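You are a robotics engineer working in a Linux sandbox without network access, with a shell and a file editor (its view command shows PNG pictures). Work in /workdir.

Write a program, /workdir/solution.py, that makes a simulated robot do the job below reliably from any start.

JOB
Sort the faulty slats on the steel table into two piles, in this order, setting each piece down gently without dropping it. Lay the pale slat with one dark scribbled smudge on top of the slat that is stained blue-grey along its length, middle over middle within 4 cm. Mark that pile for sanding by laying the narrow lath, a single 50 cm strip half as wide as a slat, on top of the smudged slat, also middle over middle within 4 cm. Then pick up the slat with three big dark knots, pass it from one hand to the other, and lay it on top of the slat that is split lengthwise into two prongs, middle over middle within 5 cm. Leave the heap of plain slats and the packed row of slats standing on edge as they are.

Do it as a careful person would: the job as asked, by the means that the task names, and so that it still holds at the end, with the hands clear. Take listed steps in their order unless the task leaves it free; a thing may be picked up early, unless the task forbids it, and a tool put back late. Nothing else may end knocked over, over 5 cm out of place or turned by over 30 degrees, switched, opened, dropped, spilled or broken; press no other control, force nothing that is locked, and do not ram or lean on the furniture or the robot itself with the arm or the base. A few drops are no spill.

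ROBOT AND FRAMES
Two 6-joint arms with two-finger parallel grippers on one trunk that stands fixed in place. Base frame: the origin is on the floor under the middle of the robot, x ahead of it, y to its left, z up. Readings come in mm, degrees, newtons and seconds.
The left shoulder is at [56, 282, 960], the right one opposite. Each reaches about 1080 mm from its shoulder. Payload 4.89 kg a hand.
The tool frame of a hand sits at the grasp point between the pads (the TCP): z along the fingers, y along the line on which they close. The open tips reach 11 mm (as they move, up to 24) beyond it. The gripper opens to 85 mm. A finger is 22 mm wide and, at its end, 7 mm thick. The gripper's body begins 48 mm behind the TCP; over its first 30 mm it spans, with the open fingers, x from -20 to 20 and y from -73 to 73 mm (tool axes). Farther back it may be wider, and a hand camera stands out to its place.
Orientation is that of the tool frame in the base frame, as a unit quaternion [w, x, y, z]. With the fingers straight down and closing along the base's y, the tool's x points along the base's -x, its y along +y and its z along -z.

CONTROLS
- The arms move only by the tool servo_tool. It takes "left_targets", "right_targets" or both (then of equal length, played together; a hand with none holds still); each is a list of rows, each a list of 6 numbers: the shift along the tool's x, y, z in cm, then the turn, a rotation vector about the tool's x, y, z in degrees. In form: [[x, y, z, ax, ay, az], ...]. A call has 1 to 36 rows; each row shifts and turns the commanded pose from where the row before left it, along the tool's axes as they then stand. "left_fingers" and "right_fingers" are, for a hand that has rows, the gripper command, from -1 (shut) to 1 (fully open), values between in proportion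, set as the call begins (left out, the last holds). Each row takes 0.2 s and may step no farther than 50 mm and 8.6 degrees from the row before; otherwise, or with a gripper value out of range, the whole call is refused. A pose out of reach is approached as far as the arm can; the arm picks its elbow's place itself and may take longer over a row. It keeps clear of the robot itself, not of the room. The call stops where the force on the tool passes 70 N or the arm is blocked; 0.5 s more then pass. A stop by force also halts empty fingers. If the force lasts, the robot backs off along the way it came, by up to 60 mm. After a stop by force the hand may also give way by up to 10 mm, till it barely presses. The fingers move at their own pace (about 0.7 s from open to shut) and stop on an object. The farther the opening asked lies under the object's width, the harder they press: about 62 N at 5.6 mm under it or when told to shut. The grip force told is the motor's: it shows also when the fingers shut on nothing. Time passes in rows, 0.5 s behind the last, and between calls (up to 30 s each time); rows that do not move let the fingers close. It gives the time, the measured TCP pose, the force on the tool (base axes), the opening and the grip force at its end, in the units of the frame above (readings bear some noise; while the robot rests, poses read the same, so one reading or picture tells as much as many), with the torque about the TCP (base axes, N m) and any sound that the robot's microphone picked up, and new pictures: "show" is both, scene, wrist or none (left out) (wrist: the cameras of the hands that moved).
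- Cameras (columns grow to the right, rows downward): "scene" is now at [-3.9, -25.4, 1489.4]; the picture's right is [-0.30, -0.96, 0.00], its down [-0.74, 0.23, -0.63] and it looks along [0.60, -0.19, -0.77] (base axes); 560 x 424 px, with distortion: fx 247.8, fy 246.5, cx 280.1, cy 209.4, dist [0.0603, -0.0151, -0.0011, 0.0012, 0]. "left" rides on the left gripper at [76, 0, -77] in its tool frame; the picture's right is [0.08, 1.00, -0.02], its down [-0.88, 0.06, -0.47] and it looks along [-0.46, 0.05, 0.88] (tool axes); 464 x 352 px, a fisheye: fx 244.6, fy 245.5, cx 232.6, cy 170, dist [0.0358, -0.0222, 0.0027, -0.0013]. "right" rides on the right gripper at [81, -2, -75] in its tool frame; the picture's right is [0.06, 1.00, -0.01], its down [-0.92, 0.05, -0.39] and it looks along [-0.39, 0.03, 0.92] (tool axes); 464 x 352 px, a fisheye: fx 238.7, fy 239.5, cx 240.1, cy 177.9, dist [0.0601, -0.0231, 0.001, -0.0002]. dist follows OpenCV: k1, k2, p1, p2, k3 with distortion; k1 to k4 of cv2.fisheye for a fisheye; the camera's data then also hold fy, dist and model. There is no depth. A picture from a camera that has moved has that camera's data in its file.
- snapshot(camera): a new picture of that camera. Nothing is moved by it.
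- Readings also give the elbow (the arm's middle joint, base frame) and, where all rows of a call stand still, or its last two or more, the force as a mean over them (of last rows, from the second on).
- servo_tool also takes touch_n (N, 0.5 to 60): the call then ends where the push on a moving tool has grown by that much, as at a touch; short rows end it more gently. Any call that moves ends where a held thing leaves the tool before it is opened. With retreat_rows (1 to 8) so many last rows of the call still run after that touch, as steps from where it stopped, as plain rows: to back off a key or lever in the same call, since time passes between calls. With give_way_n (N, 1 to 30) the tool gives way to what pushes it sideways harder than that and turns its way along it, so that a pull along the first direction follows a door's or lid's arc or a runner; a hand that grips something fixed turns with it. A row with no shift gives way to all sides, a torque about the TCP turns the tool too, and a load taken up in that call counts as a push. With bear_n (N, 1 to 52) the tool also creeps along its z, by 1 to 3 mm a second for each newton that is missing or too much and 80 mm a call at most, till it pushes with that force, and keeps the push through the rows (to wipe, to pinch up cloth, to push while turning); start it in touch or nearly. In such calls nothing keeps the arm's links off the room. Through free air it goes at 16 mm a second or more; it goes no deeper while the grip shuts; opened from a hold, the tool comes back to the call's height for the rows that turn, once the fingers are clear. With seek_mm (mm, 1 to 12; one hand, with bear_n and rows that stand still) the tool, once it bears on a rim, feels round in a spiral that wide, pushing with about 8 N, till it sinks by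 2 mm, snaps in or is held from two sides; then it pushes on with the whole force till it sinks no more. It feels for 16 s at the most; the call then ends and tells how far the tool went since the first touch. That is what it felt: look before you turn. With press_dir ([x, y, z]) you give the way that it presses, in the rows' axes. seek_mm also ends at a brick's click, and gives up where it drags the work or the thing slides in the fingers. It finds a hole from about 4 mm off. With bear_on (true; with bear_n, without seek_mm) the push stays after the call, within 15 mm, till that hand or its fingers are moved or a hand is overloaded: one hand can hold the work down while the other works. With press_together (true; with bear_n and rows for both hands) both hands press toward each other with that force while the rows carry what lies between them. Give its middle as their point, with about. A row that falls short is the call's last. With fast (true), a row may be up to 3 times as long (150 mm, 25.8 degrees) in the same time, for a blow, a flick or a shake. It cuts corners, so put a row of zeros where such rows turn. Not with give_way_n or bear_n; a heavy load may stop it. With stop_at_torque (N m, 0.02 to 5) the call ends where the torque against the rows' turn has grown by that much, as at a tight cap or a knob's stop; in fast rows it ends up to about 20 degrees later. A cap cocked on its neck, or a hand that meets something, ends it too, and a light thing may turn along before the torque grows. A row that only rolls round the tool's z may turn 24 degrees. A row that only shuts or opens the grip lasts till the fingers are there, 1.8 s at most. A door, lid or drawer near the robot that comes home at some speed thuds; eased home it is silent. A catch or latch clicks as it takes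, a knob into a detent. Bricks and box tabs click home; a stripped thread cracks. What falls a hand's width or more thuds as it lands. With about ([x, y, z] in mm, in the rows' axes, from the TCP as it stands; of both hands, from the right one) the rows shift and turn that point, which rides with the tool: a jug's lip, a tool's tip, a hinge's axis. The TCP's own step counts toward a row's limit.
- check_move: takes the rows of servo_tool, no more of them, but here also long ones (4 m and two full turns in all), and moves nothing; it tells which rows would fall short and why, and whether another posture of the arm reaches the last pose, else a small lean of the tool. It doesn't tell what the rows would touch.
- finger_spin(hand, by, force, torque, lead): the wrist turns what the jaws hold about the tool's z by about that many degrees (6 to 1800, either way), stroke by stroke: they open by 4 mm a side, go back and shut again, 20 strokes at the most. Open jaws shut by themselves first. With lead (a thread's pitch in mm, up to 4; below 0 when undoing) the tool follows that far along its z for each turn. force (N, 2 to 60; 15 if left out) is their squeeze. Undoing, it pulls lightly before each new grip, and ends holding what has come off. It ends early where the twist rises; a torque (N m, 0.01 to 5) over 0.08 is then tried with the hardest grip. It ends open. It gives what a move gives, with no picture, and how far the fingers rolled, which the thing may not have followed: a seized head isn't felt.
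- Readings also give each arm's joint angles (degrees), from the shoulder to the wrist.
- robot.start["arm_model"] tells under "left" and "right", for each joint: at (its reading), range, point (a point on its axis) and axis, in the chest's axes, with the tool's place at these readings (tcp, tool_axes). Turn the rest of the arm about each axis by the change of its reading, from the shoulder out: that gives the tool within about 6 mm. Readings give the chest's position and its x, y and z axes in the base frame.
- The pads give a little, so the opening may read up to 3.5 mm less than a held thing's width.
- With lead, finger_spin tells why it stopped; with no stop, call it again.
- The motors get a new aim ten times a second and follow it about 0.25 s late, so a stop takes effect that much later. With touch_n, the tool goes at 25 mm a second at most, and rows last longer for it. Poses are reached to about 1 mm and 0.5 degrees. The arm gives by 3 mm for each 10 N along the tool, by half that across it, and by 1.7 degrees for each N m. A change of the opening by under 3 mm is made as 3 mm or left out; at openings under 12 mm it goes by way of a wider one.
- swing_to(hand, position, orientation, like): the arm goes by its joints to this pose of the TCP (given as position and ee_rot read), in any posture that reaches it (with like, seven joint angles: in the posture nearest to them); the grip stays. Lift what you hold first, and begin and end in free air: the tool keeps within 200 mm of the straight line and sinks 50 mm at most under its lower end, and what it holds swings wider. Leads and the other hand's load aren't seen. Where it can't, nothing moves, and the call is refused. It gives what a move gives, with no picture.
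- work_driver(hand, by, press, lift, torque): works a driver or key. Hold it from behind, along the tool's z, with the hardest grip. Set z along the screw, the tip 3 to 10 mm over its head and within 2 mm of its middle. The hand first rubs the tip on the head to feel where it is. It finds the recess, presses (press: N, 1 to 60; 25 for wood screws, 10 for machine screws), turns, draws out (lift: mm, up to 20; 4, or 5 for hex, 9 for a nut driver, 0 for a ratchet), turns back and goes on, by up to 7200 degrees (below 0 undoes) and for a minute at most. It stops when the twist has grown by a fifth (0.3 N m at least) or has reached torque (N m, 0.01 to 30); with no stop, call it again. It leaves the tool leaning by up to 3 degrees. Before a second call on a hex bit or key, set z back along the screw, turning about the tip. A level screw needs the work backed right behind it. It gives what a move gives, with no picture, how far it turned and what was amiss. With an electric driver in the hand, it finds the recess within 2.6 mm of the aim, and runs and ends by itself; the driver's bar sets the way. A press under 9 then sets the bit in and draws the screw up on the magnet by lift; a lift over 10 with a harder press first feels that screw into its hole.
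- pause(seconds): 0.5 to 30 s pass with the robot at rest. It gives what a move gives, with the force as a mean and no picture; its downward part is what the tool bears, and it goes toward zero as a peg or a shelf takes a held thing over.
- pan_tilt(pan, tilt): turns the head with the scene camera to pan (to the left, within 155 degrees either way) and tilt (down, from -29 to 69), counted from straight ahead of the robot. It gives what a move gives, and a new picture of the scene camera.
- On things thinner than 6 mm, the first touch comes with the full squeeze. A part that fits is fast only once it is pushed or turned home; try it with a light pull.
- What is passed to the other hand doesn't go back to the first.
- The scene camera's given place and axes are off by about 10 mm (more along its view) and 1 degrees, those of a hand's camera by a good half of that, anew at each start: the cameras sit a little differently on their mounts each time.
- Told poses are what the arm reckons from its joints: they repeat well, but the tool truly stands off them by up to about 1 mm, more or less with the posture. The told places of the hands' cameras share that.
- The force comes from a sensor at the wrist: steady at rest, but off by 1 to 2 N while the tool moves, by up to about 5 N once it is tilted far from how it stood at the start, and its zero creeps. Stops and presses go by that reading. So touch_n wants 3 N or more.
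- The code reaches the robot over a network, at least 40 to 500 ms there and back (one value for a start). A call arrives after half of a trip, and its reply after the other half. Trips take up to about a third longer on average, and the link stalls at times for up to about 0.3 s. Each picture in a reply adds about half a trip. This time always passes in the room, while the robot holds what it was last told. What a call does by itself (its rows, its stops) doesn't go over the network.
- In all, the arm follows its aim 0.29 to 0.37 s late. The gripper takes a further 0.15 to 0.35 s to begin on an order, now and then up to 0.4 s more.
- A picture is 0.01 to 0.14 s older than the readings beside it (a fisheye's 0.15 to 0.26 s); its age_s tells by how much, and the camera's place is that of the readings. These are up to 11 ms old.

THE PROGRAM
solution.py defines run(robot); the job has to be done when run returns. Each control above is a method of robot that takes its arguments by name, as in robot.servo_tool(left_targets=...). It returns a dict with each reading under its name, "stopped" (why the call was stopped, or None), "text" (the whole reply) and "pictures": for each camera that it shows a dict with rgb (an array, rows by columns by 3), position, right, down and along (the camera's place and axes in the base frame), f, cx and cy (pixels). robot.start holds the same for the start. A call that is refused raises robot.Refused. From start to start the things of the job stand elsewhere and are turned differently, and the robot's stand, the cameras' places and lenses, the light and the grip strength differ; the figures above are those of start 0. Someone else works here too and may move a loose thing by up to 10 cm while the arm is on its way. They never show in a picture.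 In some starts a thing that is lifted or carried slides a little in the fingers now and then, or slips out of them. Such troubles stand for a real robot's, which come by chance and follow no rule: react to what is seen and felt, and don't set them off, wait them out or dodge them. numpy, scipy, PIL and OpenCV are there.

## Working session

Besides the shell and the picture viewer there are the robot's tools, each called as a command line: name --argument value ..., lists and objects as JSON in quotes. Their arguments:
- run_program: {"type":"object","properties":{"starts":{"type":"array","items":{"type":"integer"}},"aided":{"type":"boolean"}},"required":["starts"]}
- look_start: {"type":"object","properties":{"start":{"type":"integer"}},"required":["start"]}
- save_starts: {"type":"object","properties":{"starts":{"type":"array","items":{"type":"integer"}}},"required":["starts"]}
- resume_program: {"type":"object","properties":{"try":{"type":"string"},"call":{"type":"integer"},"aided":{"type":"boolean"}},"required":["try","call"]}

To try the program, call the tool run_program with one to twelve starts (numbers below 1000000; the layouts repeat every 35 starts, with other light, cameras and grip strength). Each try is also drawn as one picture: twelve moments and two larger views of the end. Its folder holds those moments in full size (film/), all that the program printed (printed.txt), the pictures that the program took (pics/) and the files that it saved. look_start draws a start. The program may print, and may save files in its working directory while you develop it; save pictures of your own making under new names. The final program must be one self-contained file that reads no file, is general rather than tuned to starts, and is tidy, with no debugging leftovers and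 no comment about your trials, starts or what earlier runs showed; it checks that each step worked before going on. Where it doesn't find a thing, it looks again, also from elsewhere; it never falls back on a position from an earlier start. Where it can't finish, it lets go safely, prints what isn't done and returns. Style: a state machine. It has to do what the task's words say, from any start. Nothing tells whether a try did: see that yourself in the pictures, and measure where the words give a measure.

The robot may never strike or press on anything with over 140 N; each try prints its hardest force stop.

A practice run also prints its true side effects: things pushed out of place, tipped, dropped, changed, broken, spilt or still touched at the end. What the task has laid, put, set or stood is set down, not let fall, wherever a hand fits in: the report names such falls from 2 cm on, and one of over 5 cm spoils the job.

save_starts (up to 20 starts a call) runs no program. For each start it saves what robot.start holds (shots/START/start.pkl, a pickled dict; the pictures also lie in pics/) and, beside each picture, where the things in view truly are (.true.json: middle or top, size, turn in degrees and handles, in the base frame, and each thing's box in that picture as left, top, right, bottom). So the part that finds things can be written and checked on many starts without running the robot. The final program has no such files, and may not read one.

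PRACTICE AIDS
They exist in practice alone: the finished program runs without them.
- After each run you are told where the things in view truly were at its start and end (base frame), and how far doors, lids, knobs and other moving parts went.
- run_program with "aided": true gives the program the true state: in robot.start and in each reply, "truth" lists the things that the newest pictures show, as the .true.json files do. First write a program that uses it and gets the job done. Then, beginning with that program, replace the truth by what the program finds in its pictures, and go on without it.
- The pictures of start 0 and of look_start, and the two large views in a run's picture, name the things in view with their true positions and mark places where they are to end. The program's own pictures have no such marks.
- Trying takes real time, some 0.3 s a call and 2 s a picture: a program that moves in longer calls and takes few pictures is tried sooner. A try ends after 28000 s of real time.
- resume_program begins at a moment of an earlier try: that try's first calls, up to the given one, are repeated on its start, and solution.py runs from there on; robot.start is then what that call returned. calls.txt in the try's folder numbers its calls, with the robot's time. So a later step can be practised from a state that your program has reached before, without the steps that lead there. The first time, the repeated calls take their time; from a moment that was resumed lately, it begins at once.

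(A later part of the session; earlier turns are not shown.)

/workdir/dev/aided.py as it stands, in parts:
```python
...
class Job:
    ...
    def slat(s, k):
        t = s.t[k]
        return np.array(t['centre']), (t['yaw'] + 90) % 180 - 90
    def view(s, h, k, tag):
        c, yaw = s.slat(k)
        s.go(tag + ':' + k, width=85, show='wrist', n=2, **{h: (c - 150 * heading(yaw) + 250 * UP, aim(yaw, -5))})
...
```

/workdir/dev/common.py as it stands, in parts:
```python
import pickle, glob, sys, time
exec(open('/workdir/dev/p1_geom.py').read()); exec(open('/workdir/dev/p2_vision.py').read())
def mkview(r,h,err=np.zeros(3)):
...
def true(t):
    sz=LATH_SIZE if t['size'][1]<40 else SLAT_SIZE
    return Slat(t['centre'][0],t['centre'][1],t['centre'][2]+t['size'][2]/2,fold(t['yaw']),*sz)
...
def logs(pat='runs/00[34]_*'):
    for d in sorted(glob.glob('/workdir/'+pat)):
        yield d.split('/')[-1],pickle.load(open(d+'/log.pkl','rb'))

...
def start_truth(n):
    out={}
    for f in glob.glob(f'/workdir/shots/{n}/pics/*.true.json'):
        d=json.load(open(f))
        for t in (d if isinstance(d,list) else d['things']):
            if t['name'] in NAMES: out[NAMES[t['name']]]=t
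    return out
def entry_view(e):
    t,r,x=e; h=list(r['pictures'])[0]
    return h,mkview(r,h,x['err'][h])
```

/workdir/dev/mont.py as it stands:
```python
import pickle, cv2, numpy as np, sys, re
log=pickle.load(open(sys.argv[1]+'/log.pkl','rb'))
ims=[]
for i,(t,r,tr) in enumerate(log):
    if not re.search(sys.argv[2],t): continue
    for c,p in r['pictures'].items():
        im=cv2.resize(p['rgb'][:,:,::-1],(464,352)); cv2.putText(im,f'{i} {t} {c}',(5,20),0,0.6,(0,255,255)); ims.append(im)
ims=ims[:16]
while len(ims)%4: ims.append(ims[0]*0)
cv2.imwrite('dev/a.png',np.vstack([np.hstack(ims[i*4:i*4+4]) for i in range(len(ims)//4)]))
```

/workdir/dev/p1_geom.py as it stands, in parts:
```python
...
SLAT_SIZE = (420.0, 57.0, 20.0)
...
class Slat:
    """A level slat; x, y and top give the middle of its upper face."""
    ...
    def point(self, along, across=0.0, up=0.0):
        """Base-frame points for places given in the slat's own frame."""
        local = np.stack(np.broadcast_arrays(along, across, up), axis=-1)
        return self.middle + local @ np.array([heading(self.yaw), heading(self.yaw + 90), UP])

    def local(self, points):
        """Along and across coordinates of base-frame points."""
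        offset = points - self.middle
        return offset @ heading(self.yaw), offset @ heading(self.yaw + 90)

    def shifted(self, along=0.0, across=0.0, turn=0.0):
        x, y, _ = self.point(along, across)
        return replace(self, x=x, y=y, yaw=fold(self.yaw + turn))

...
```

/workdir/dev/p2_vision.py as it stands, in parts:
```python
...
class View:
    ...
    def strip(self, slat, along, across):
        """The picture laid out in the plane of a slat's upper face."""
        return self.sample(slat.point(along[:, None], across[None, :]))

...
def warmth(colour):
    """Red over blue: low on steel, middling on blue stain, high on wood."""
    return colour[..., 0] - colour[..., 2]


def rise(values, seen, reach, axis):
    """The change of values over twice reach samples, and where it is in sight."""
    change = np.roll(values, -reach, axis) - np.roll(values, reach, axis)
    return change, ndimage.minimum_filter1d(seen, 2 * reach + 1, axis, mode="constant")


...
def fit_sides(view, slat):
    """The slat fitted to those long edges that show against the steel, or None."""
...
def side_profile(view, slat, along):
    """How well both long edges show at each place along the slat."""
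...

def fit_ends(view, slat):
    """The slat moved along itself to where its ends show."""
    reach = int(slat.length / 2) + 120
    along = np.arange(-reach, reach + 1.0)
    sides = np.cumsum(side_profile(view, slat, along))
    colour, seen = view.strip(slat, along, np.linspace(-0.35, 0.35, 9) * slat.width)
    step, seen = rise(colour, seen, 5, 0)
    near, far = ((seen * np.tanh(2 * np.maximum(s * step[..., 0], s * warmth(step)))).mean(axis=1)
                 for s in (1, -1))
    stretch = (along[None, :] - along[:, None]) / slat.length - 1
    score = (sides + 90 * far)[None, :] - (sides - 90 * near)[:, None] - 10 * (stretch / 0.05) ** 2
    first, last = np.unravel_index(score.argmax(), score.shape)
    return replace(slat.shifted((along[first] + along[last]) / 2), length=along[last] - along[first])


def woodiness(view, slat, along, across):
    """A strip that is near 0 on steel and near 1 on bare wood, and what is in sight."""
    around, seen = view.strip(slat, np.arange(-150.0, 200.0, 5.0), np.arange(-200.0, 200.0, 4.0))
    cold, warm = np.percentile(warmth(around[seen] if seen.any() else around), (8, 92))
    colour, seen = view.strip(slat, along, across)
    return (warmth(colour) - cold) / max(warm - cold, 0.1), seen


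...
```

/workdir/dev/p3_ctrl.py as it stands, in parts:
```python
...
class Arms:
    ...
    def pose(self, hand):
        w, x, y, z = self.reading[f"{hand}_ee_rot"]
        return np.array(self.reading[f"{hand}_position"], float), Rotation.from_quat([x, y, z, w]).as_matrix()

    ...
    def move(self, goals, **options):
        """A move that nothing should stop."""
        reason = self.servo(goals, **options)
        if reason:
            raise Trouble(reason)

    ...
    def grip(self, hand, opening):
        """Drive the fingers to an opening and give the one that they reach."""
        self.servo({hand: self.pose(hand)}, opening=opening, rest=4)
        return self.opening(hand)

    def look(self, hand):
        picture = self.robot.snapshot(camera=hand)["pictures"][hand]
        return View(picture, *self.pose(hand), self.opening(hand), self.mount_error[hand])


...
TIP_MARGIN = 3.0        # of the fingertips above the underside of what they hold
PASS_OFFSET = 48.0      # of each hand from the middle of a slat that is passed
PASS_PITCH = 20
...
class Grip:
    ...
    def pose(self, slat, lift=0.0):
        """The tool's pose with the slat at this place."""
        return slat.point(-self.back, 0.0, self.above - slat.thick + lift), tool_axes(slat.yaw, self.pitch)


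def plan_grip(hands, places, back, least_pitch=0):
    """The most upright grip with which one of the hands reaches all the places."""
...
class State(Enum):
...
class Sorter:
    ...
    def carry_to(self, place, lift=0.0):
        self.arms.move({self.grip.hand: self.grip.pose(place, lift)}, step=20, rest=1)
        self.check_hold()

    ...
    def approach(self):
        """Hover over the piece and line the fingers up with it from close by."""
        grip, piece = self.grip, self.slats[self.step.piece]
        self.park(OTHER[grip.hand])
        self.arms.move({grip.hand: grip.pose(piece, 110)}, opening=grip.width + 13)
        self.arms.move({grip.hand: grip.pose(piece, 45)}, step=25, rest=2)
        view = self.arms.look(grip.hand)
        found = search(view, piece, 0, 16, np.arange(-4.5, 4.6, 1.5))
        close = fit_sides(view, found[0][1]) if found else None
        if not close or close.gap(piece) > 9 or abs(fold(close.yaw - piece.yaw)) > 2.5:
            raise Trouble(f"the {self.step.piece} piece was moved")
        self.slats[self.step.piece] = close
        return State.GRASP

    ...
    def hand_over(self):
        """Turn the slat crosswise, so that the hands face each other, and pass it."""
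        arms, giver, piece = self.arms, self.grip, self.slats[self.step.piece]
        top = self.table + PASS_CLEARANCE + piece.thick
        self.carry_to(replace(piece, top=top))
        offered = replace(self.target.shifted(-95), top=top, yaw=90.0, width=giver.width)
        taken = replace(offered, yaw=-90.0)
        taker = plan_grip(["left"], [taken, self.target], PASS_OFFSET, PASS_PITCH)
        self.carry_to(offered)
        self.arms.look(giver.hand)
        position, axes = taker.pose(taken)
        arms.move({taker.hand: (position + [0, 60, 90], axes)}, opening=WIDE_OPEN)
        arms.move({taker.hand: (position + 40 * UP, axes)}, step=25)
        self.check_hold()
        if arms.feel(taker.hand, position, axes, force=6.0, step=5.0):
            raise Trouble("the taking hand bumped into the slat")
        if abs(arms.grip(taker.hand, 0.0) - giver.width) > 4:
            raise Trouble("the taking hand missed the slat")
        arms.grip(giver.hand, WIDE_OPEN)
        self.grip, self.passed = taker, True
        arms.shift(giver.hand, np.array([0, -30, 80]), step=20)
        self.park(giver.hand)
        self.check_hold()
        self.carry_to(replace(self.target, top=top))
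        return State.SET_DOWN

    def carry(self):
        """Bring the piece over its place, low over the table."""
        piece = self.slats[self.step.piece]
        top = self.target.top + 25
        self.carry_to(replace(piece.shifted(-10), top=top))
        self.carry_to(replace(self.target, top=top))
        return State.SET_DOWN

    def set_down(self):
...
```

```bash
cd /workdir/dev; cat > t4.py <<'E'
from common import *
def refine(view, slat):
    ends=[]
    for s in (-1,1):
        along=s*slat.length/2+np.arange(-14.,14.1,0.5)
        colour,seen=view.strip(slat,along,np.linspace(-0.35,0.35,9)*slat.width)
        step=-s*ndimage.gaussian_filter1d(np.exp(colour).mean(axis=1),3,axis=0,order=1,mode='nearest')
        ends.append(along[step[:,0].argmax()])
    return ends
rows=[]
for name,log in logs('runs/00[56]_*'):
    n=int(name.split('start')[1]); T=start_truth(n)
    done=set()
    for e in log:
        t,r,x=e
        if 'locate' not in t: continue
        h,v=entry_view(e)
        for k,tt in T.items():
            if t.endswith('lath') and k!='lath': continue
            if t.endswith('knotty') and k not in('knotty','split'): continue
            ts=true(tt); L=tt['size'][0]
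            if abs(ts.local(v.position)[1])>20 or k in done: continue
            done.add(k)
            s=fit_ends(v,fit_sides(v,ts))
            m=ts.local(s.middle)[0]
            a,b=refine(v,s)
            print(name,h[0],f'{k:8s} near {m-s.length/2+L/2:5.1f} far {m+s.length/2-L/2:5.1f} | near {m+a+L/2:5.1f} far {m+b-L/2:5.1f} lat {ts.local(s.middle)[1]:5.1f} err',x['err'][h].round(1))
E
python3 t4.py
```

```text
005_start13 l blue     near   4.0 far   2.0 | near   2.0 far  -0.0 lat  -2.2 err [ 1.5  1.1 -3.1]
005_start13 l smudged  near   4.0 far   7.0 | near   3.0 far   5.0 lat  -2.2 err [ 1.5  1.1 -3.1]
005_start13 l lath     near   3.0 far   1.0 | near   2.0 far  -1.5 lat  -2.1 err [ 1.5  1.1 -3.1]
005_start13 r split    near  -2.0 far  -8.0 | near  -2.0 far -10.5 lat  -0.3 err [ 0.6 12.1 -0.8]
005_start13 r knotty   near  -2.0 far  -7.0 | near  -1.5 far  -8.5 lat   1.6 err [ 0.6 12.1 -0.8]
005_start15 l blue     near   2.0 far  -6.0 | near  -0.5 far  -7.5 lat   0.8 err [-4.5  3.9  1.1]
005_start15 l smudged  near   1.0 far  -4.0 | near   0.0 far  -6.0 lat   1.1 err [-4.5  3.9  1.1]
005_start15 l lath     near   2.0 far  -6.0 | near   0.5 far  -8.0 lat   0.7 err [-4.5  3.9  1.1]
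005_start15 r split    near   4.0 far   5.0 | near   4.0 far   3.0 lat  -2.5 err [ 1.6  2.2 -2. ]
005_start15 r knotty   near   3.0 far   4.0 | near   2.5 far   1.5 lat  -0.6 err [ 1.6  2.2 -2. ]
006_start14 l blue     near   2.0 far   7.0 | near   3.5 far   5.5 lat  -0.8 err [ 1.3 -4.9  6.6]
006_start14 l smudged  near   2.0 far  10.0 | near   3.5 far   8.0 lat  -0.0 err [ 1.3 -4.9  6.6]
006_start14 l lath     near   1.0 far  10.0 | near   2.0 far   7.0 lat   0.2 err [ 1.3 -4.9  6.6]
006_start14 r split    near   2.0 far   5.0 | near   2.5 far   2.0 lat  -0.4 err [ 0.2  2.8 -1.3]
006_start14 r knotty   near   2.0 far   4.0 | near   3.0 far   1.0 lat   1.4 err [ 0.2  2.8 -1.3]
006_start16 l blue     near  -3.0 far  -7.0 | near  -1.0 far  -9.5 lat  -0.7 err [-4.5 -5.   5.1]
006_start16 l smudged  near  -3.0 far  -6.0 | near  -1.0 far  -8.0 lat   0.1 err [-4.5 -5.   5.1]
006_start16 l lath     near  -2.0 far  -8.0 | near  -1.0 far -11.5 lat  -0.4 err [-4.5 -5.   5.1]
006_start16 r split    near  -1.0 far  -2.0 | near   0.5 far  -5.0 lat  -1.1 err [-3.5  6.6  0.1]
006_start16 r knotty   near  -1.0 far  -2.0 | near   0.5 far  -5.5 lat   0.6 err [-3.5  6.6  0.1]
006_start17 l blue     near  -3.0 far  -7.0 | near  -1.5 far  -9.5 lat  -0.7 err [-0.7 -4.   0.5]
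006_start17 l smudged  near  -2.0 far  -5.0 | near  -0.5 far  -7.5 lat   0.5 err [-0.7 -4.   0.5]
006_start17 l lath     near  -2.0 far  -6.0 | near  -0.5 far  -8.5 lat   0.0 err [-0.7 -4.   0.5]
006_start17 r split    near  -1.0 far   1.0 | near   0.5 far  -1.5 lat  -2.1 err [ 4.3  0.8 -2.1]
006_start17 r knotty   near   0.0 far  -1.0 | near   0.5 far  -2.5 lat  -0.4 err [ 4.3  0.8 -2.1]
006_start18 l blue     near  -3.0 far  -8.0 | near  -1.5 far -10.5 lat   0.3 err [ 5.6  1.7 -2.7]
006_start18 l smudged  near  -3.0 far  -8.0 | near  -2.0 far  -8.0 lat   1.2 err [ 5.6  1.7 -2.7]
006_start18 l lath     near  -3.0 far  -9.0 | near  -2.0 far -12.5 lat   0.1 err [ 5.6  1.7 -2.7]
006_start18 r split    near  -6.0 far -17.0 | near  -3.0 far -18.5 lat  -2.0 err [-3.7  2.5  4.4]
006_start18 r knotty   near  -6.0 far -17.0 | near  -3.5 far -19.0 lat   0.2 err [-3.7  2.5  4.4]
006_start19 l blue     near   1.5 far  -2.5 | near   0.5 far  -4.5 lat  -1.7 err [ 0.5 -6.1 -7.5]
006_start19 l smudged  near   0.5 far  -2.5 | near   0.5 far  -4.0 lat  -1.1 err [ 0.5 -6.1 -7.5]
006_start19 l lath     near   0.0 far  -1.0 | near   0.5 far  -4.5 lat  -0.9 err [ 0.5 -6.1 -7.5]
006_start19 r split    near   2.0 far   2.0 | near   3.0 far  -0.5 lat  -2.4 err [-2.   5.1 -7.2]
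006_start19 r knotty   near   2.5 far   3.5 | near   2.5 far   1.0 lat  -0.8 err [-2.   5.1 -7.2]
006_start35 l blue     near  -3.0 far  -8.0 | near  -0.5 far -10.0 lat   0.3 err [-8.2 -1.5  1.7]
006_start35 l smudged  near  -2.0 far  -6.0 | near  -0.5 far  -7.5 lat   0.6 err [-8.2 -1.5  1.7]
006_start35 l lath     near   0.0 far  -6.0 | near   0.0 far  -9.0 lat   0.5 err [-8.2 -1.5  1.7]
006_start35 r split    near   0.0 far  -3.0 | near   0.5 far  -5.0 lat  -1.7 err [-3.6 -1.3  4. ]
006_start35 r knotty   near  -1.0 far  -5.0 | near   0.0 far  -7.0 lat  -0.1 err [-3.6 -1.3  4. ]
006_start36 l blue     near  -2.0 far  -6.0 | near  -0.5 far  -7.5 lat   0.3 err [-2.8  1.4  8. ]
006_start36 l smudged  near  -2.0 far  -3.0 | near  -1.0 far  -4.0 lat   1.0 err [-2.8  1.4  8. ]
006_start36 l lath     near  -3.0 far  -5.0 | near  -0.5 far  -7.0 lat   0.5 err [-2.8  1.4  8. ]
006_start36 r split    near  -4.0 far  -9.0 | near  -2.5 far -13.0 lat  -1.1 err [ 7.8  2.7 -5.9]
006_start36 r knotty   near  -3.0 far  -9.0 | near  -2.5 far -12.5 lat   0.4 err [ 7.8  2.7 -5.9]
006_start37 l blue     near  -0.0 far   3.0 | near   1.5 far   1.0 lat   1.3 err [ 4.9 -1.7 -2.3]
006_start37 l smudged  near   1.0 far   7.0 | near   2.0 far   5.0 lat   1.2 err [ 4.9 -1.7 -2.3]
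006_start37 l lath     near   1.0 far   4.0 | near   2.0 far   2.5 lat   1.2 err [ 4.9 -1.7 -2.3]
006_start37 r split    near   0.0 far  -1.0 | near   1.0 far  -3.5 lat  -1.4 err [-4.2 11.8  4. ]
006_start37 r knotty   near   0.0 far  -1.0 | near   2.0 far  -4.0 lat   1.1 err [-4.2 11.8  4. ]
```

```bash
cd /workdir; cat > dev/t5.py <<'E'
import glob,re,sys
for d in sorted(glob.glob(sys.argv[1])):
    out=[]; zg=None
    for l in open(d+'/trace.txt'):
        m=re.match(r'(\d+) ([\d.]+) (\w+) (\w) (\d+) \[(.*?)\] F \[(.*?)\] T \[(.*?)\] w ([\d.]+) ([\d.]+)(.*)',l)
        if not m: continue
        st=m[3]; z=float(m[6].split(',')[2]); gf=float(m[10]); ex=m[11].strip()
        if st=='grasp' and gf>10 and zg is None: zg=z; g=gf
        if st=='set_down' and 'stopped' in ex: out.append(f'{z-zg:.1f}'); zg=None
        if ex and 'as much as was asked' not in ex: out.append(f'[{m[1]} {st} {ex[:90]}]')
    print(d,g,*out)
E
python3 dev/t5.py 'runs/00[56]*'
```

```text
runs/005_start13 31.7 17.9 37.2 23.2
runs/005_start15 70.4 18.6 37.7 20.3
runs/006_start14 43.9 16.9 36.7 23.0
runs/006_start16 63.7 19.0 39.7 21.7
runs/006_start17 21.8 19.6 37.0 21.3
runs/006_start18 42.0 17.9 37.0 21.7
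runs/006_start19 68.9 17.4 36.8 22.1
runs/006_start35 60.5 17.4 37.2 20.3
runs/006_start36 74.0 18.0 36.6 19.2
runs/006_start37 55.3 18.5 39.4 22.1
```

```bash
cd /workdir; python3 - <<'E'
p='dev/p2_vision.py'; s=open(p).read()
old=s[s.index("def fit_ends"):s.index("def woodiness")]
new='''def fit_ends(view, slat):
    """The slat moved along itself to where its ends show; the nearer end counts more."""
    reach = int(slat.length / 2) + 120
    along = np.arange(-reach, reach + 1.0)
    sides = np.cumsum(side_profile(view, slat, along))
    colour, seen = view.strip(slat, along, np.linspace(-0.35, 0.35, 9) * slat.width)
    step, seen = rise(ndimage.gaussian_filter1d(colour, 3, 0), seen, 4, 0)
    near, far = ((seen * np.tanh(2 * np.maximum(s * step[..., 0], s * warmth(step)))).mean(axis=1)
                 for s in (1, -1))
    stretch = (along[None, :] - along[:, None]) / slat.length - 1
    score = (sides + 90 * far)[None, :] - (sides - 90 * near)[:, None] - 10 * (stretch / 0.05) ** 2
    ends = np.array(np.unravel_index(score.argmax(), score.shape))
    distances = np.linalg.norm(slat.point(along[ends]) - view.eye, axis=1)
    weights = (seen[ends].mean(axis=1) + 1e-3) / distances ** 4
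    return slat.shifted(np.average(along[ends] + [slat.length / 2, -slat.length / 2], weights=weights))


'''
s=s.replace(old,new); open(p,'w').write(s)
E
cd dev; cat > t4.py <<'E'
from common import *
for name,log in logs(sys.argv[1]):
    n=int(name.split('start')[1]); T=start_truth(n)
    done=set(); out=[]
    for e in log:
        t,r,x=e
        if 'locate' not in t: continue
        h,v=entry_view(e)
        for k,tt in T.items():
            if t.endswith('lath') and k!='lath': continue
            if t.endswith('knotty') and k not in('knotty','split'): continue
            ts=true(tt); L=tt['size'][0]
            if abs(ts.local(v.position)[1])>20 or k in done: continue
            done.add(k)
            s=fit_ends(v,fit_sides(v,ts))
            out.append(f'{k} {ts.local(s.middle)[0]:5.1f}')
    print(name,*out)
E
python3 t4.py 'runs/00[56]_*'
python3 - <<'E'
from common import *
exec(open('/workdir/dev/p3_ctrl.py').read())
for x,y,z in [(882,-34,803),(858,-163,784),(900,-170,770),(930,-200,760)]:
    for off in (48,28):
        t=Slat(x-14,y,z+20,0,*SLAT_SIZE); tk=replace(t.shifted(-95),top=z+110,yaw=-90.)
        try: print(x,y,off,plan_grip(['left'],[tk,t],off,20).pitch)
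        except Trouble: print(x,y,off,'none')
E
```

```text
005_start13 blue   1.9 smudged   3.3 lath   1.9 split  -2.7 knotty  -2.5
005_start15 blue  -0.6 smudged  -0.4 lath   0.4 split   3.2 knotty   3.1
006_start14 blue   5.8 smudged   6.1 lath   6.0 split   4.6 knotty   5.5
006_start16 blue  -2.5 smudged  -2.4 lath  -1.6 split  -0.3 knotty  -0.3
006_start17 blue  -2.5 smudged  -1.4 lath  -1.4 split   0.1 knotty  -0.1
006_start18 blue  -2.7 smudged  -3.4 lath  -3.5 split  -6.3 knotty  -6.3
006_start19 blue   2.9 smudged   3.0 lath   3.2 split   4.3 knotty   5.3
006_start35 blue  -1.7 smudged  -1.5 lath  -0.6 split  -0.3 knotty  -1.4
006_start36 blue   0.9 smudged   0.3 lath   2.0 split  -2.3 knotty  -1.3
006_start37 blue   1.2 smudged   1.6 lath   2.2 split  -0.1 knotty   0.9
882 -34 48 20
882 -34 28 20
858 -163 48 20
858 -163 28 25
900 -170 48 30
900 -170 28 35
930 -200 48 none
930 -200 28 none
```

```bash
cd /workdir; python3 - <<'E'
p='dev/p3_ctrl.py'; s=open(p).read()
s=s.replace("PASS_OFFSET = 48.0","PASS_OFFSET = 28.0")
s=s.replace('''        self.arms.move({grip.hand: grip.pose(piece, 110)}, opening=grip.width + 13)
        self.arms.move({grip.hand: grip.pose(piece, 45)}, step=25, rest=2)
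''','''        self.arms.move({grip.hand: grip.pose(piece, 110)}, rest=2)
        self.arms.look(grip.hand)
        self.arms.move({grip.hand: grip.pose(piece, 45)}, step=25, rest=2, opening=grip.width + 13)
''')
s=s.replace('''        self.carry_to(replace(piece.shifted(-10), top=top))
''','''        self.carry_to(replace(piece.shifted(-10), top=top))
        self.carry_to(replace(self.target.shifted(0, -75), top=top))
        self.arms.look(self.grip.hand)
''')
s=s.replace('''        self.carry_to(replace(self.target, top=top))
        return State.SET_DOWN

    def carry(''','''        self.carry_to(replace(self.target.shifted(0, 85), top=top))
        self.carry_to(self.target.shifted(0, 85), 25)
        self.arms.look(self.grip.hand)
        self.carry_to(self.target, 25)
        return State.SET_DOWN

    def carry(''')
open(p,'w').write(s)
E
cat dev/p1_geom.py dev/p2_vision.py dev/p3_ctrl.py dev/p4_log.py > solution.py; python3 -c "import solution"
```

```text
(no output)
```

run_program --starts '[38,39,40,41,42,43,44,45]'

```text
start 38: the program ran to its end; ended at 226 s after 113 calls; force stops 0; side effects: none; picture: runs/008_start38/film.png
truly, at the start (base frame, mm): grubby slat middle [848.0, 43.0, 788.0], turned -4.0 degrees; blue-stained slat middle [856.0, 125.0, 785.0], turned -3.0 degrees; narrow lath middle [829.0, -53.0, 786.0], turned -3.0 degrees; slat with big knots middle [845.0, -221.0, 785.0], turned -3.0 degrees; split slat middle [839.0, -135.0, 785.0], turned 0.0 degrees; stacked slat middle [757.0, 240.0, 854.0], turned -3.0 degrees; stacked slat middle [744.0, 280.0, 853.0], turned -3.0 degrees; stacked slat middle [762.0, 259.0, 854.0], turned -3.0 degrees; stacked slat middle [780.0, 219.0, 853.0], turned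 -3.0 degrees; stacked slat middle [772.0, 299.0, 853.0], turned -3.0 degrees; stacked slat middle [758.0, 319.0, 854.0], turned -3.0 degrees; stacked slat middle [782.0, 219.0, 801.0], turned -3.0 degrees; stacked slat middle [769.0, 338.0, 854.0], turned -3.0 degrees; stacked slat middle [762.0, 279.0, 801.0], turned -3.0 degrees; stacked slat middle [781.0, 258.0, 801.0], turned -3.0 degrees; stacked slat middle [790.0, 238.0, 801.0], turned -3.0 degrees
truly, at the end (base frame, mm): grubby slat middle [838.0, 124.0, 805.0], turned -3.0 degrees; blue-stained slat middle [856.0, 125.0, 785.0], turned -3.0 degrees; narrow lath middle [816.0, 124.0, 824.0], turned -3.0 degrees; slat with big knots middle [834.0, -137.0, 805.0], turned 179.0 degrees; split slat middle [839.0, -135.0, 785.0], turned 0.0 degrees; short wide slat middle [716.0, 569.0, 889.0], turned 9.0 degrees; short wooden slat middle [701.0, 622.0, 902.0], turned 9.0 degrees; stacked slat middle [770.0, 377.0, 854.0], turned -3.0 degrees; stacked slat middle [772.0, 358.0, 854.0], turned -3.0 degrees; stacked slat middle [758.0, 319.0, 854.0], turned -3.0 degrees; stacked slat middle [769.0, 338.0, 854.0], turned -3.0 degrees; stacked slat middle [783.0, 475.0, 853.0], turned -3.0 degrees; stacked slat middle [744.0, 280.0, 853.0], turned -3.0 degrees; stacked slat middle [796.0, 435.0, 853.0], turned -3.0 degrees; stacked slat middle [797.0, 415.0, 853.0], turned -3.0 degrees; stacked slat middle [791.0, 495.0, 853.0], turned -3.0 degrees
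smudged on blue: 18 mm
lath on smudged: 21 mm
knotty on split: 6 mm

start 39: the program ran to its end; ended at 150 s after 102 calls; force stops 0; side effects: none; picture: runs/008_start39/film.png
truly, at the start (base frame, mm): grubby slat middle [820.0, 77.0, 796.0], turned -2.0 degrees; blue-stained slat middle [824.0, 170.0, 794.0], turned -3.0 degrees; narrow lath middle [799.0, -16.0, 795.0], turned -2.0 degrees; slat with big knots middle [825.0, -192.0, 794.0], turned 0.0 degrees; split slat middle [812.0, -96.0, 795.0], turned 0.0 degrees; stacked slat middle [705.0, 321.0, 863.0], turned -2.0 degrees; stacked slat middle [718.0, 281.0, 864.0], turned -2.0 degrees; stacked slat middle [723.0, 300.0, 863.0], turned -2.0 degrees; stacked slat middle [733.0, 341.0, 863.0], turned -2.0 degrees; stacked slat middle [718.0, 361.0, 863.0], turned -2.0 degrees; stacked slat middle [742.0, 260.0, 863.0], turned -2.0 degrees; stacked slat middle [729.0, 381.0, 863.0], turned -2.0 degrees; stacked slat middle [731.0, 401.0, 864.0], turned -2.0 degrees; stacked slat middle [729.0, 421.0, 864.0], turned -2.0 degrees; stacked slat middle [722.0, 321.0, 810.0], turned -2.0 degrees; stacked slat middle [742.0, 299.0, 810.0], turned -2.0 degrees
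truly, at the end (base frame, mm): grubby slat middle [805.0, 169.0, 814.0], turned -3.0 degrees; blue-stained slat middle [824.0, 170.0, 794.0], turned -3.0 degrees; narrow lath middle [785.0, 171.0, 833.0], turned -3.0 degrees; slat with big knots middle [796.0, -102.0, 815.0], turned 180.0 degrees; split slat middle [812.0, -96.0, 795.0], turned 0.0 degrees; stacked slat middle [718.0, 361.0, 863.0], turned -2.0 degrees; stacked slat middle [729.0, 421.0, 864.0], turned -2.0 degrees; stacked slat middle [731.0, 401.0, 864.0], turned -2.0 degrees; stacked slat middle [729.0, 381.0, 863.0], turned -2.0 degrees; stacked slat middle [705.0, 321.0, 863.0], turned -2.0 degrees; short wide slat middle [668.0, 613.0, 899.0], turned 11.0 degrees; stacked slat middle [733.0, 341.0, 863.0], turned -2.0 degrees; stacked slat middle [755.0, 459.0, 863.0], turned -2.0 degrees; stacked slat middle [723.0, 300.0, 863.0], turned -2.0 degrees; stacked slat middle [753.0, 480.0, 863.0], turned -2.0 degrees; stacked slat middle [739.0, 520.0, 863.0], turned -2.0 degrees
smudged on blue: 19 mm
lath on smudged: 21 mm
knotty on split: 15 mm

start 40: the program ran to its end; ended at 165 s after 113 calls; force stops 0; side effects: none; picture: runs/008_start40/film.png
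truly, at the start (base frame, mm): grubby slat middle [872.0, 34.0, 792.0], turned -3.0 degrees; blue-stained slat middle [880.0, 117.0, 790.0], turned -1.0 degrees; narrow lath middle [851.0, -65.0, 790.0], turned -2.0 degrees; slat with big knots middle [860.0, -237.0, 790.0], turned -3.0 degrees; split slat middle [862.0, -152.0, 790.0], turned -4.0 degrees; stacked slat middle [759.0, 269.0, 858.0], turned -2.0 degrees; stacked slat middle [772.0, 309.0, 858.0], turned -2.0 degrees; stacked slat middle [777.0, 249.0, 858.0], turned -2.0 degrees; stacked slat middle [772.0, 229.0, 859.0], turned -2.0 degrees; stacked slat middle [787.0, 288.0, 858.0], turned -2.0 degrees; stacked slat middle [783.0, 328.0, 858.0], turned -2.0 degrees; stacked slat middle [785.0, 348.0, 858.0], turned -2.0 degrees; stacked slat middle [783.0, 367.0, 858.0], turned -2.0 degrees; stacked slat middle [796.0, 209.0, 858.0], turned -2.0 degrees; stacked slat middle [776.0, 269.0, 806.0], turned -2.0 degrees; stacked slat middle [809.0, 405.0, 858.0], turned -2.0 degrees
truly, at the end (base frame, mm): grubby slat middle [862.0, 114.0, 810.0], turned -1.0 degrees; blue-stained slat middle [880.0, 117.0, 790.0], turned -1.0 degrees; narrow lath middle [841.0, 114.0, 828.0], turned -1.0 degrees; slat with big knots middle [843.0, -151.0, 810.0], turned 174.0 degrees; split slat middle [862.0, -152.0, 790.0], turned -4.0 degrees; short wide slat middle [724.0, 557.0, 893.0], turned 11.0 degrees; short wooden slat middle [709.0, 610.0, 906.0], turned 11.0 degrees; stacked slat middle [783.0, 367.0, 858.0], turned -2.0 degrees; stacked slat middle [785.0, 348.0, 858.0], turned -2.0 degrees; stacked slat middle [793.0, 465.0, 857.0], turned -2.0 degrees; stacked slat middle [772.0, 309.0, 858.0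], turned -2.0 degrees; stacked slat middle [783.0, 328.0, 858.0], turned -2.0 degrees; stacked slat middle [807.0, 425.0, 858.0], turned -2.0 degrees; stacked slat middle [809.0, 405.0, 858.0], turned -2.0 degrees; stacked slat middle [800.0, 485.0, 857.0], turned -2.0 degrees; stacked slat middle [759.0, 269.0, 858.0], turned -2.0 degrees
smudged on blue: 19 mm
lath on smudged: 21 mm
knotty on split: 19 mm

start 41: the program ran to its end; ended at 159 s after 102 calls; force stops 0; side effects: none; picture: runs/008_start41/film.png
truly, at the start (base frame, mm): grubby slat middle [829.0, 8.0, 794.0], turned -5.0 degrees; blue-stained slat middle [819.0, 100.0, 791.0], turned 0.0 degrees; narrow lath middle [791.0, -71.0, 792.0], turned -5.0 degrees; slat with big knots middle [792.0, -246.0, 791.0], turned -6.0 degrees; split slat middle [805.0, -147.0, 793.0], turned -7.0 degrees; stacked slat middle [725.0, 225.0, 860.0], turned -5.0 degrees; stacked slat middle [714.0, 266.0, 859.0], turned -5.0 degrees; stacked slat middle [731.0, 244.0, 860.0], turned -5.0 degrees; stacked slat middle [748.0, 204.0, 859.0], turned -5.0 degrees; stacked slat middle [729.0, 304.0, 860.0], turned -5.0 degrees; stacked slat middle [742.0, 283.0, 859.0], turned -5.0 degrees; stacked slat middle [740.0, 323.0, 860.0], turned -5.0 degrees; stacked slat middle [744.0, 343.0, 860.0], turned -5.0 degrees; stacked slat middle [731.0, 264.0, 807.0], turned -5.0 degrees; stacked slat middle [750.0, 204.0, 807.0], turned -5.0 degrees; stacked slat middle [742.0, 362.0, 860.0], turned -5.0 degrees
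truly, at the end (base frame, mm): grubby slat middle [801.0, 96.0, 811.0], turned -1.0 degrees; blue-stained slat middle [819.0, 100.0, 791.0], turned 0.0 degrees; narrow lath middle [780.0, 94.0, 830.0], turned -1.0 degrees; slat with big knots middle [787.0, -145.0, 812.0], turned 173.0 degrees; split slat middle [805.0, -146.0, 793.0], turned -7.0 degrees; short wide slat middle [692.0, 555.0, 895.0], turned 8.0 degrees; short wooden slat middle [679.0, 609.0, 908.0], turned 8.0 degrees; stacked slat middle [742.0, 362.0, 860.0], turned -5.0 degrees; stacked slat middle [744.0, 343.0, 860.0], turned -5.0 degrees; stacked slat middle [757.0, 460.0, 859.0], turned -5.0 degrees; stacked slat middle [740.0, 323.0, 860.0], turned -5.0 degrees; stacked slat middle [729.0, 304.0, 860.0], turned -5.0 degrees; stacked slat middle [769.0, 419.0, 859.0], turned -5.0 degrees; stacked slat middle [770.0, 399.0, 859.0], turned -5.0 degrees; stacked slat middle [765.0, 480.0, 859.0], turned -5.0 degrees; stacked slat middle [714.0, 266.0, 859.0], turned -5.0 degrees
smudged on blue: 18 mm
lath on smudged: 21 mm
knotty on split: 17 mm

start 42: the program ran to its end; ended at 184 s after 113 calls; force stops 0; side effects: none; picture: runs/008_start42/film.png
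truly, at the start (base frame, mm): grubby slat middle [847.0, 79.0, 786.0], turned -5.0 degrees; blue-stained slat middle [844.0, 173.0, 783.0], turned 0.0 degrees; narrow lath middle [830.0, 2.0, 784.0], turned -2.0 degrees; slat with big knots middle [845.0, -186.0, 783.0], turned 2.0 degrees; split slat middle [834.0, -85.0, 785.0], turned 3.0 degrees; stacked slat middle [736.0, 332.0, 851.0], turned -2.0 degrees; stacked slat middle [749.0, 292.0, 852.0], turned -2.0 degrees; stacked slat middle [754.0, 311.0, 852.0], turned -2.0 degrees; stacked slat middle [773.0, 272.0, 851.0], turned -2.0 degrees; stacked slat middle [748.0, 371.0, 852.0], turned -2.0 degrees; stacked slat middle [763.0, 351.0, 852.0], turned -2.0 degrees; stacked slat middle [759.0, 391.0, 852.0], turned -2.0 degrees; stacked slat middle [753.0, 331.0, 799.0], turned -2.0 degrees; stacked slat middle [762.0, 411.0, 852.0], turned -2.0 degrees; stacked slat middle [775.0, 272.0, 799.0], turned -2.0 degrees; stacked slat middle [772.0, 311.0, 799.0], turned -2.0 degrees
truly, at the end (base frame, mm): grubby slat middle [826.0, 170.0, 803.0], turned 0.0 degrees; blue-stained slat middle [844.0, 173.0, 783.0], turned 0.0 degrees; narrow lath middle [805.0, 169.0, 822.0], turned 0.0 degrees; slat with big knots middle [818.0, -89.0, 805.0], turned -178.0 degrees; split slat middle [835.0, -85.0, 785.0], turned 3.0 degrees; stacked slat middle [748.0, 371.0, 852.0], turned -2.0 degrees; stacked slat middle [736.0, 332.0, 851.0], turned -2.0 degrees; stacked slat middle [759.0, 430.0, 852.0], turned -2.0 degrees; stacked slat middle [759.0, 391.0, 852.0], turned -2.0 degrees; stacked slat middle [762.0, 411.0, 852.0], turned -2.0 degrees; short wide slat middle [699.0, 620.0, 887.0], turned 11.0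 degrees; stacked slat middle [763.0, 351.0, 852.0], turned -2.0 degrees; stacked slat middle [754.0, 311.0, 852.0], turned -2.0 degrees; stacked slat middle [749.0, 292.0, 852.0], turned -2.0 degrees; stacked slat middle [785.0, 468.0, 852.0], turned -2.0 degrees; stacked slat middle [783.0, 488.0, 851.0], turned -2.0 degrees
smudged on blue: 17 mm
lath on smudged: 21 mm
knotty on split: 17 mm

start 43: the program ran to its end; ended at 159 s after 102 calls; force stops 0; side effects: none; picture: runs/008_start43/film.png
truly, at the start (base frame, mm): grubby slat middle [858.0, 103.0, 789.0], turned 3.0 degrees; blue-stained slat middle [862.0, 208.0, 787.0], turned 1.0 degrees; narrow lath middle [846.0, 24.0, 788.0], turned 2.0 degrees; slat with big knots middle [881.0, -147.0, 787.0], turned 6.0 degrees; split slat middle [864.0, -50.0, 788.0], turned 2.0 degrees; stacked slat middle [731.0, 349.0, 855.0], turned 2.0 degrees; stacked slat middle [747.0, 310.0, 856.0], turned 2.0 degrees; stacked slat middle [750.0, 330.0, 855.0], turned 2.0 degrees; stacked slat middle [741.0, 389.0, 855.0], turned 2.0 degrees; stacked slat middle [757.0, 370.0, 855.0], turned 2.0 degrees; stacked slat middle [771.0, 292.0, 855.0], turned 2.0 degrees; stacked slat middle [750.0, 409.0, 855.0], turned 2.0 degrees; stacked slat middle [752.0, 429.0, 856.0], turned 2.0 degrees; stacked slat middle [748.0, 449.0, 856.0], turned 2.0 degrees; stacked slat middle [748.0, 350.0, 803.0], turned 2.0 degrees; stacked slat middle [769.0, 330.0, 803.0], turned 2.0 degrees
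truly, at the end (base frame, mm): grubby slat middle [843.0, 205.0, 807.0], turned 1.0 degrees; blue-stained slat middle [862.0, 208.0, 787.0], turned 1.0 degrees; narrow lath middle [822.0, 205.0, 825.0], turned 1.0 degrees; slat with big knots middle [845.0, -53.0, 808.0], turned -178.0 degrees; split slat middle [864.0, -50.0, 788.0], turned 2.0 degrees; stacked slat middle [741.0, 389.0, 855.0], turned 2.0 degrees; stacked slat middle [731.0, 349.0, 855.0], turned 2.0 degrees; stacked slat middle [748.0, 449.0, 856.0], turned 2.0 degrees; stacked slat middle [750.0, 409.0, 855.0], turned 2.0 degrees; stacked slat middle [752.0, 429.0, 856.0], turned 2.0 degrees; stacked slat middle [757.0, 370.0, 855.0], turned 2.0 degrees; stacked slat middle [750.0, 330.0, 855.0], turned 2.0 degrees; short wide slat middle [676.0, 634.0, 891.0], turned 15.0 degrees; stacked slat middle [747.0, 310.0, 856.0], turned 2.0 degrees; stacked slat middle [771.0, 488.0, 855.0], turned 2.0 degrees; stacked slat middle [768.0, 508.0, 855.0], turned 2.0 degrees
smudged on blue: 18 mm
lath on smudged: 21 mm
knotty on split: 19 mm

start 44: the program ran to its end; ended at 154 s after 102 calls; force stops 0; side effects: none; picture: runs/008_start44/film.png
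truly, at the start (base frame, mm): grubby slat middle [842.0, 138.0, 797.0], turned 2.0 degrees; blue-stained slat middle [821.0, 245.0, 795.0], turned 3.0 degrees; narrow lath middle [820.0, 61.0, 796.0], turned 4.0 degrees; slat with big knots middle [812.0, -137.0, 795.0], turned -172.0 degrees; split slat middle [833.0, -27.0, 796.0], turned 9.0 degrees; stacked slat middle [708.0, 341.0, 864.0], turned 4.0 degrees; stacked slat middle [734.0, 324.0, 863.0], turned 4.0 degrees; stacked slat middle [690.0, 379.0, 863.0], turned 4.0 degrees; stacked slat middle [711.0, 361.0, 863.0], turned 4.0 degrees; stacked slat middle [716.0, 401.0, 863.0], turned 4.0 degrees; stacked slat middle [699.0, 420.0, 863.0], turned 4.0 degrees; stacked slat middle [736.0, 324.0, 811.0], turned 4.0 degrees; stacked slat middle [708.0, 381.0, 811.0], turned 4.0 degrees; stacked slat middle [729.0, 362.0, 811.0], turned 4.0 degrees; stacked slat middle [707.0, 440.0, 864.0], turned 4.0 degrees; stacked slat middle [708.0, 460.0, 864.0], turned 4.0 degrees
truly, at the end (base frame, mm): grubby slat middle [802.0, 240.0, 815.0], turned 3.0 degrees; blue-stained slat middle [821.0, 245.0, 795.0], turned 3.0 degrees; narrow lath middle [781.0, 239.0, 834.0], turned 3.0 degrees; slat with big knots middle [823.0, -29.0, 816.0], turned 9.0 degrees; split slat middle [833.0, -27.0, 796.0], turned 9.0 degrees; stacked slat middle [690.0, 379.0, 863.0], turned 4.0 degrees; stacked slat middle [699.0, 420.0, 863.0], turned 4.0 degrees; stacked slat middle [707.0, 440.0, 864.0], turned 4.0 degrees; stacked slat middle [708.0, 460.0, 864.0], turned 4.0 degrees; stacked slat middle [703.0, 479.0, 864.0], turned 4.0 degrees; stacked slat middle [716.0, 401.0, 863.0], turned 4.0 degrees; stacked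 slat middle [711.0, 361.0, 863.0], turned 4.0 degrees; stacked slat middle [708.0, 341.0, 864.0], turned 4.0 degrees; stacked slat middle [724.0, 520.0, 863.0], turned 4.0 degrees; stacked slat middle [738.0, 501.0, 863.0], turned 4.0 degrees; stacked slat middle [734.0, 324.0, 863.0], turned 4.0 degrees
smudged on blue: 17 mm
lath on smudged: 21 mm
knotty on split: 11 mm

start 45: the program ran to its end; ended at 157 s after 102 calls; force stops 0; side effects: none; picture: runs/008_start45/film.png
truly, at the start (base frame, mm): grubby slat middle [798.0, 156.0, 783.0], turned 0.0 degrees; blue-stained slat middle [783.0, 256.0, 781.0], turned 4.0 degrees; narrow lath middle [781.0, 74.0, 782.0], turned 4.0 degrees; slat with big knots middle [791.0, -118.0, 781.0], turned 11.0 degrees; split slat middle [803.0, -11.0, 781.0], turned 4.0 degrees; stacked slat middle [670.0, 355.0, 851.0], turned 4.0 degrees; stacked slat middle [696.0, 337.0, 849.0], turned 4.0 degrees; stacked slat middle [673.0, 374.0, 850.0], turned 4.0 degrees; stacked slat middle [652.0, 393.0, 849.0], turned 4.0 degrees; stacked slat middle [678.0, 415.0, 850.0], turned 4.0 degrees; stacked slat middle [661.0, 434.0, 850.0], turned 4.0 degrees; stacked slat middle [669.0, 454.0, 850.0], turned 4.0 degrees; stacked slat middle [670.0, 474.0, 850.0], turned 4.0 degrees; stacked slat middle [698.0, 338.0, 797.0], turned 4.0 degrees; stacked slat middle [703.0, 357.0, 797.0], turned 4.0 degrees; stacked slat middle [691.0, 376.0, 797.0], turned 4.0 degrees
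truly, at the end (base frame, mm): grubby slat middle [766.0, 251.0, 801.0], turned 4.0 degrees; blue-stained slat middle [783.0, 256.0, 781.0], turned 4.0 degrees; narrow lath middle [745.0, 248.0, 820.0], turned 3.0 degrees; slat with big knots middle [790.0, -12.0, 801.0], turned -177.0 degrees; split slat middle [803.0, -11.0, 781.0], turned 4.0 degrees; stacked slat middle [652.0, 393.0, 849.0], turned 4.0 degrees; stacked slat middle [661.0, 434.0, 850.0], turned 4.0 degrees; stacked slat middle [669.0, 454.0, 850.0], turned 4.0 degrees; stacked slat middle [678.0, 415.0, 850.0], turned 4.0 degrees; stacked slat middle [673.0, 374.0, 850.0], turned 4.0 degrees; stacked slat middle [670.0, 474.0, 850.0], turned 4.0 degrees; stacked slat middle [670.0, 355.0, 851.0], turned 4.0 degrees; stacked slat middle [665.0, 493.0, 850.0], turned 4.0 degrees; stacked slat middle [696.0, 337.0, 849.0], turned 4.0 degrees; stacked slat middle [687.0, 534.0, 850.0], turned 4.0 degrees; stacked slat middle [701.0, 515.0, 849.0], turned 4.0 degrees
smudged on blue: 17 mm
lath on smudged: 21 mm
knotty on split: 14 mm
```

```bash
cd /workdir; python3 dev/t5.py 'runs/008*'; python3 dev/mont.py runs/008_start39 'approach|carry|hand_over|verify|set_down'
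```

```text
runs/008_start38 58.8 17.3 39.3 20.8
runs/008_start39 52.7 18.0 38.0 21.9
runs/008_start40 29.7 18.7 39.7 20.8
runs/008_start41 83.3 17.4 37.5 23.0
runs/008_start42 70.9 17.9 37.2 20.8
runs/008_start43 47.3 17.3 37.4 21.7
runs/008_start44 64.8 18.3 37.3 22.8
runs/008_start45 57.9 18.8 39.2 20.2
```

View /workdir/dev/a.png

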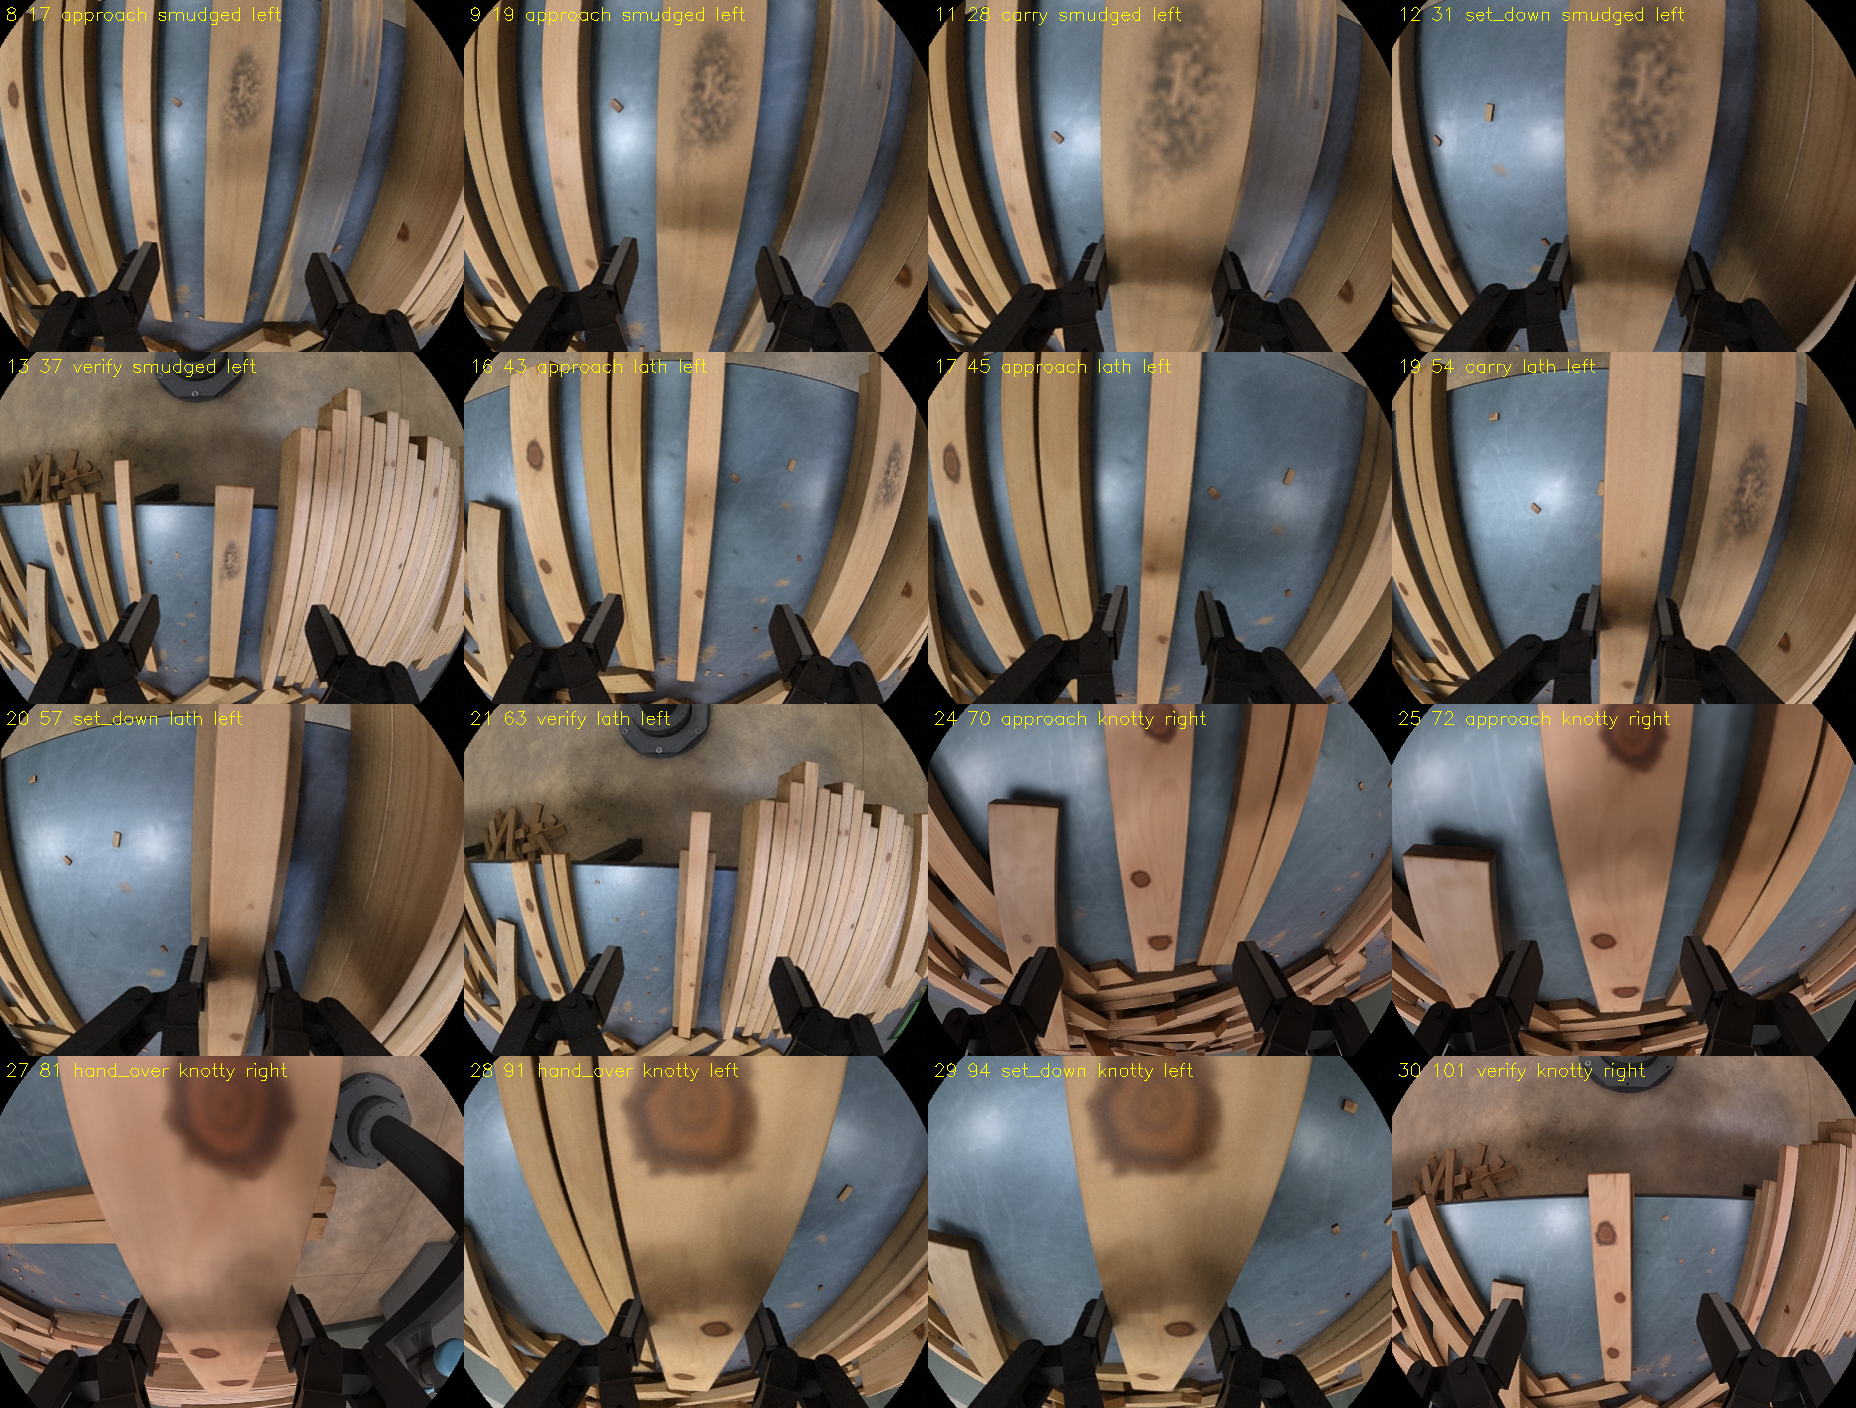

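save_starts --starts '[38,39,40,41,42,43,44,45]'

```text
shots/38: start.pkl, pics/000_scene.true.json, pics/000_right.true.json, pics/000_left.true.json
shots/39: start.pkl, pics/000_scene.true.json, pics/000_right.true.json, pics/000_left.true.json
shots/40: start.pkl, pics/000_scene.true.json, pics/000_right.true.json, pics/000_left.true.json
shots/41: start.pkl, pics/000_scene.true.json, pics/000_right.true.json, pics/000_left.true.json
shots/42: start.pkl, pics/000_scene.true.json, pics/000_right.true.json, pics/000_left.true.json
shots/43: start.pkl, pics/000_scene.true.json, pics/000_right.true.json, pics/000_left.true.json
shots/44: start.pkl, pics/000_scene.true.json, pics/000_right.true.json, pics/000_left.true.json
shots/45: start.pkl, pics/000_scene.true.json, pics/000_right.true.json, pics/000_left.true.json
```

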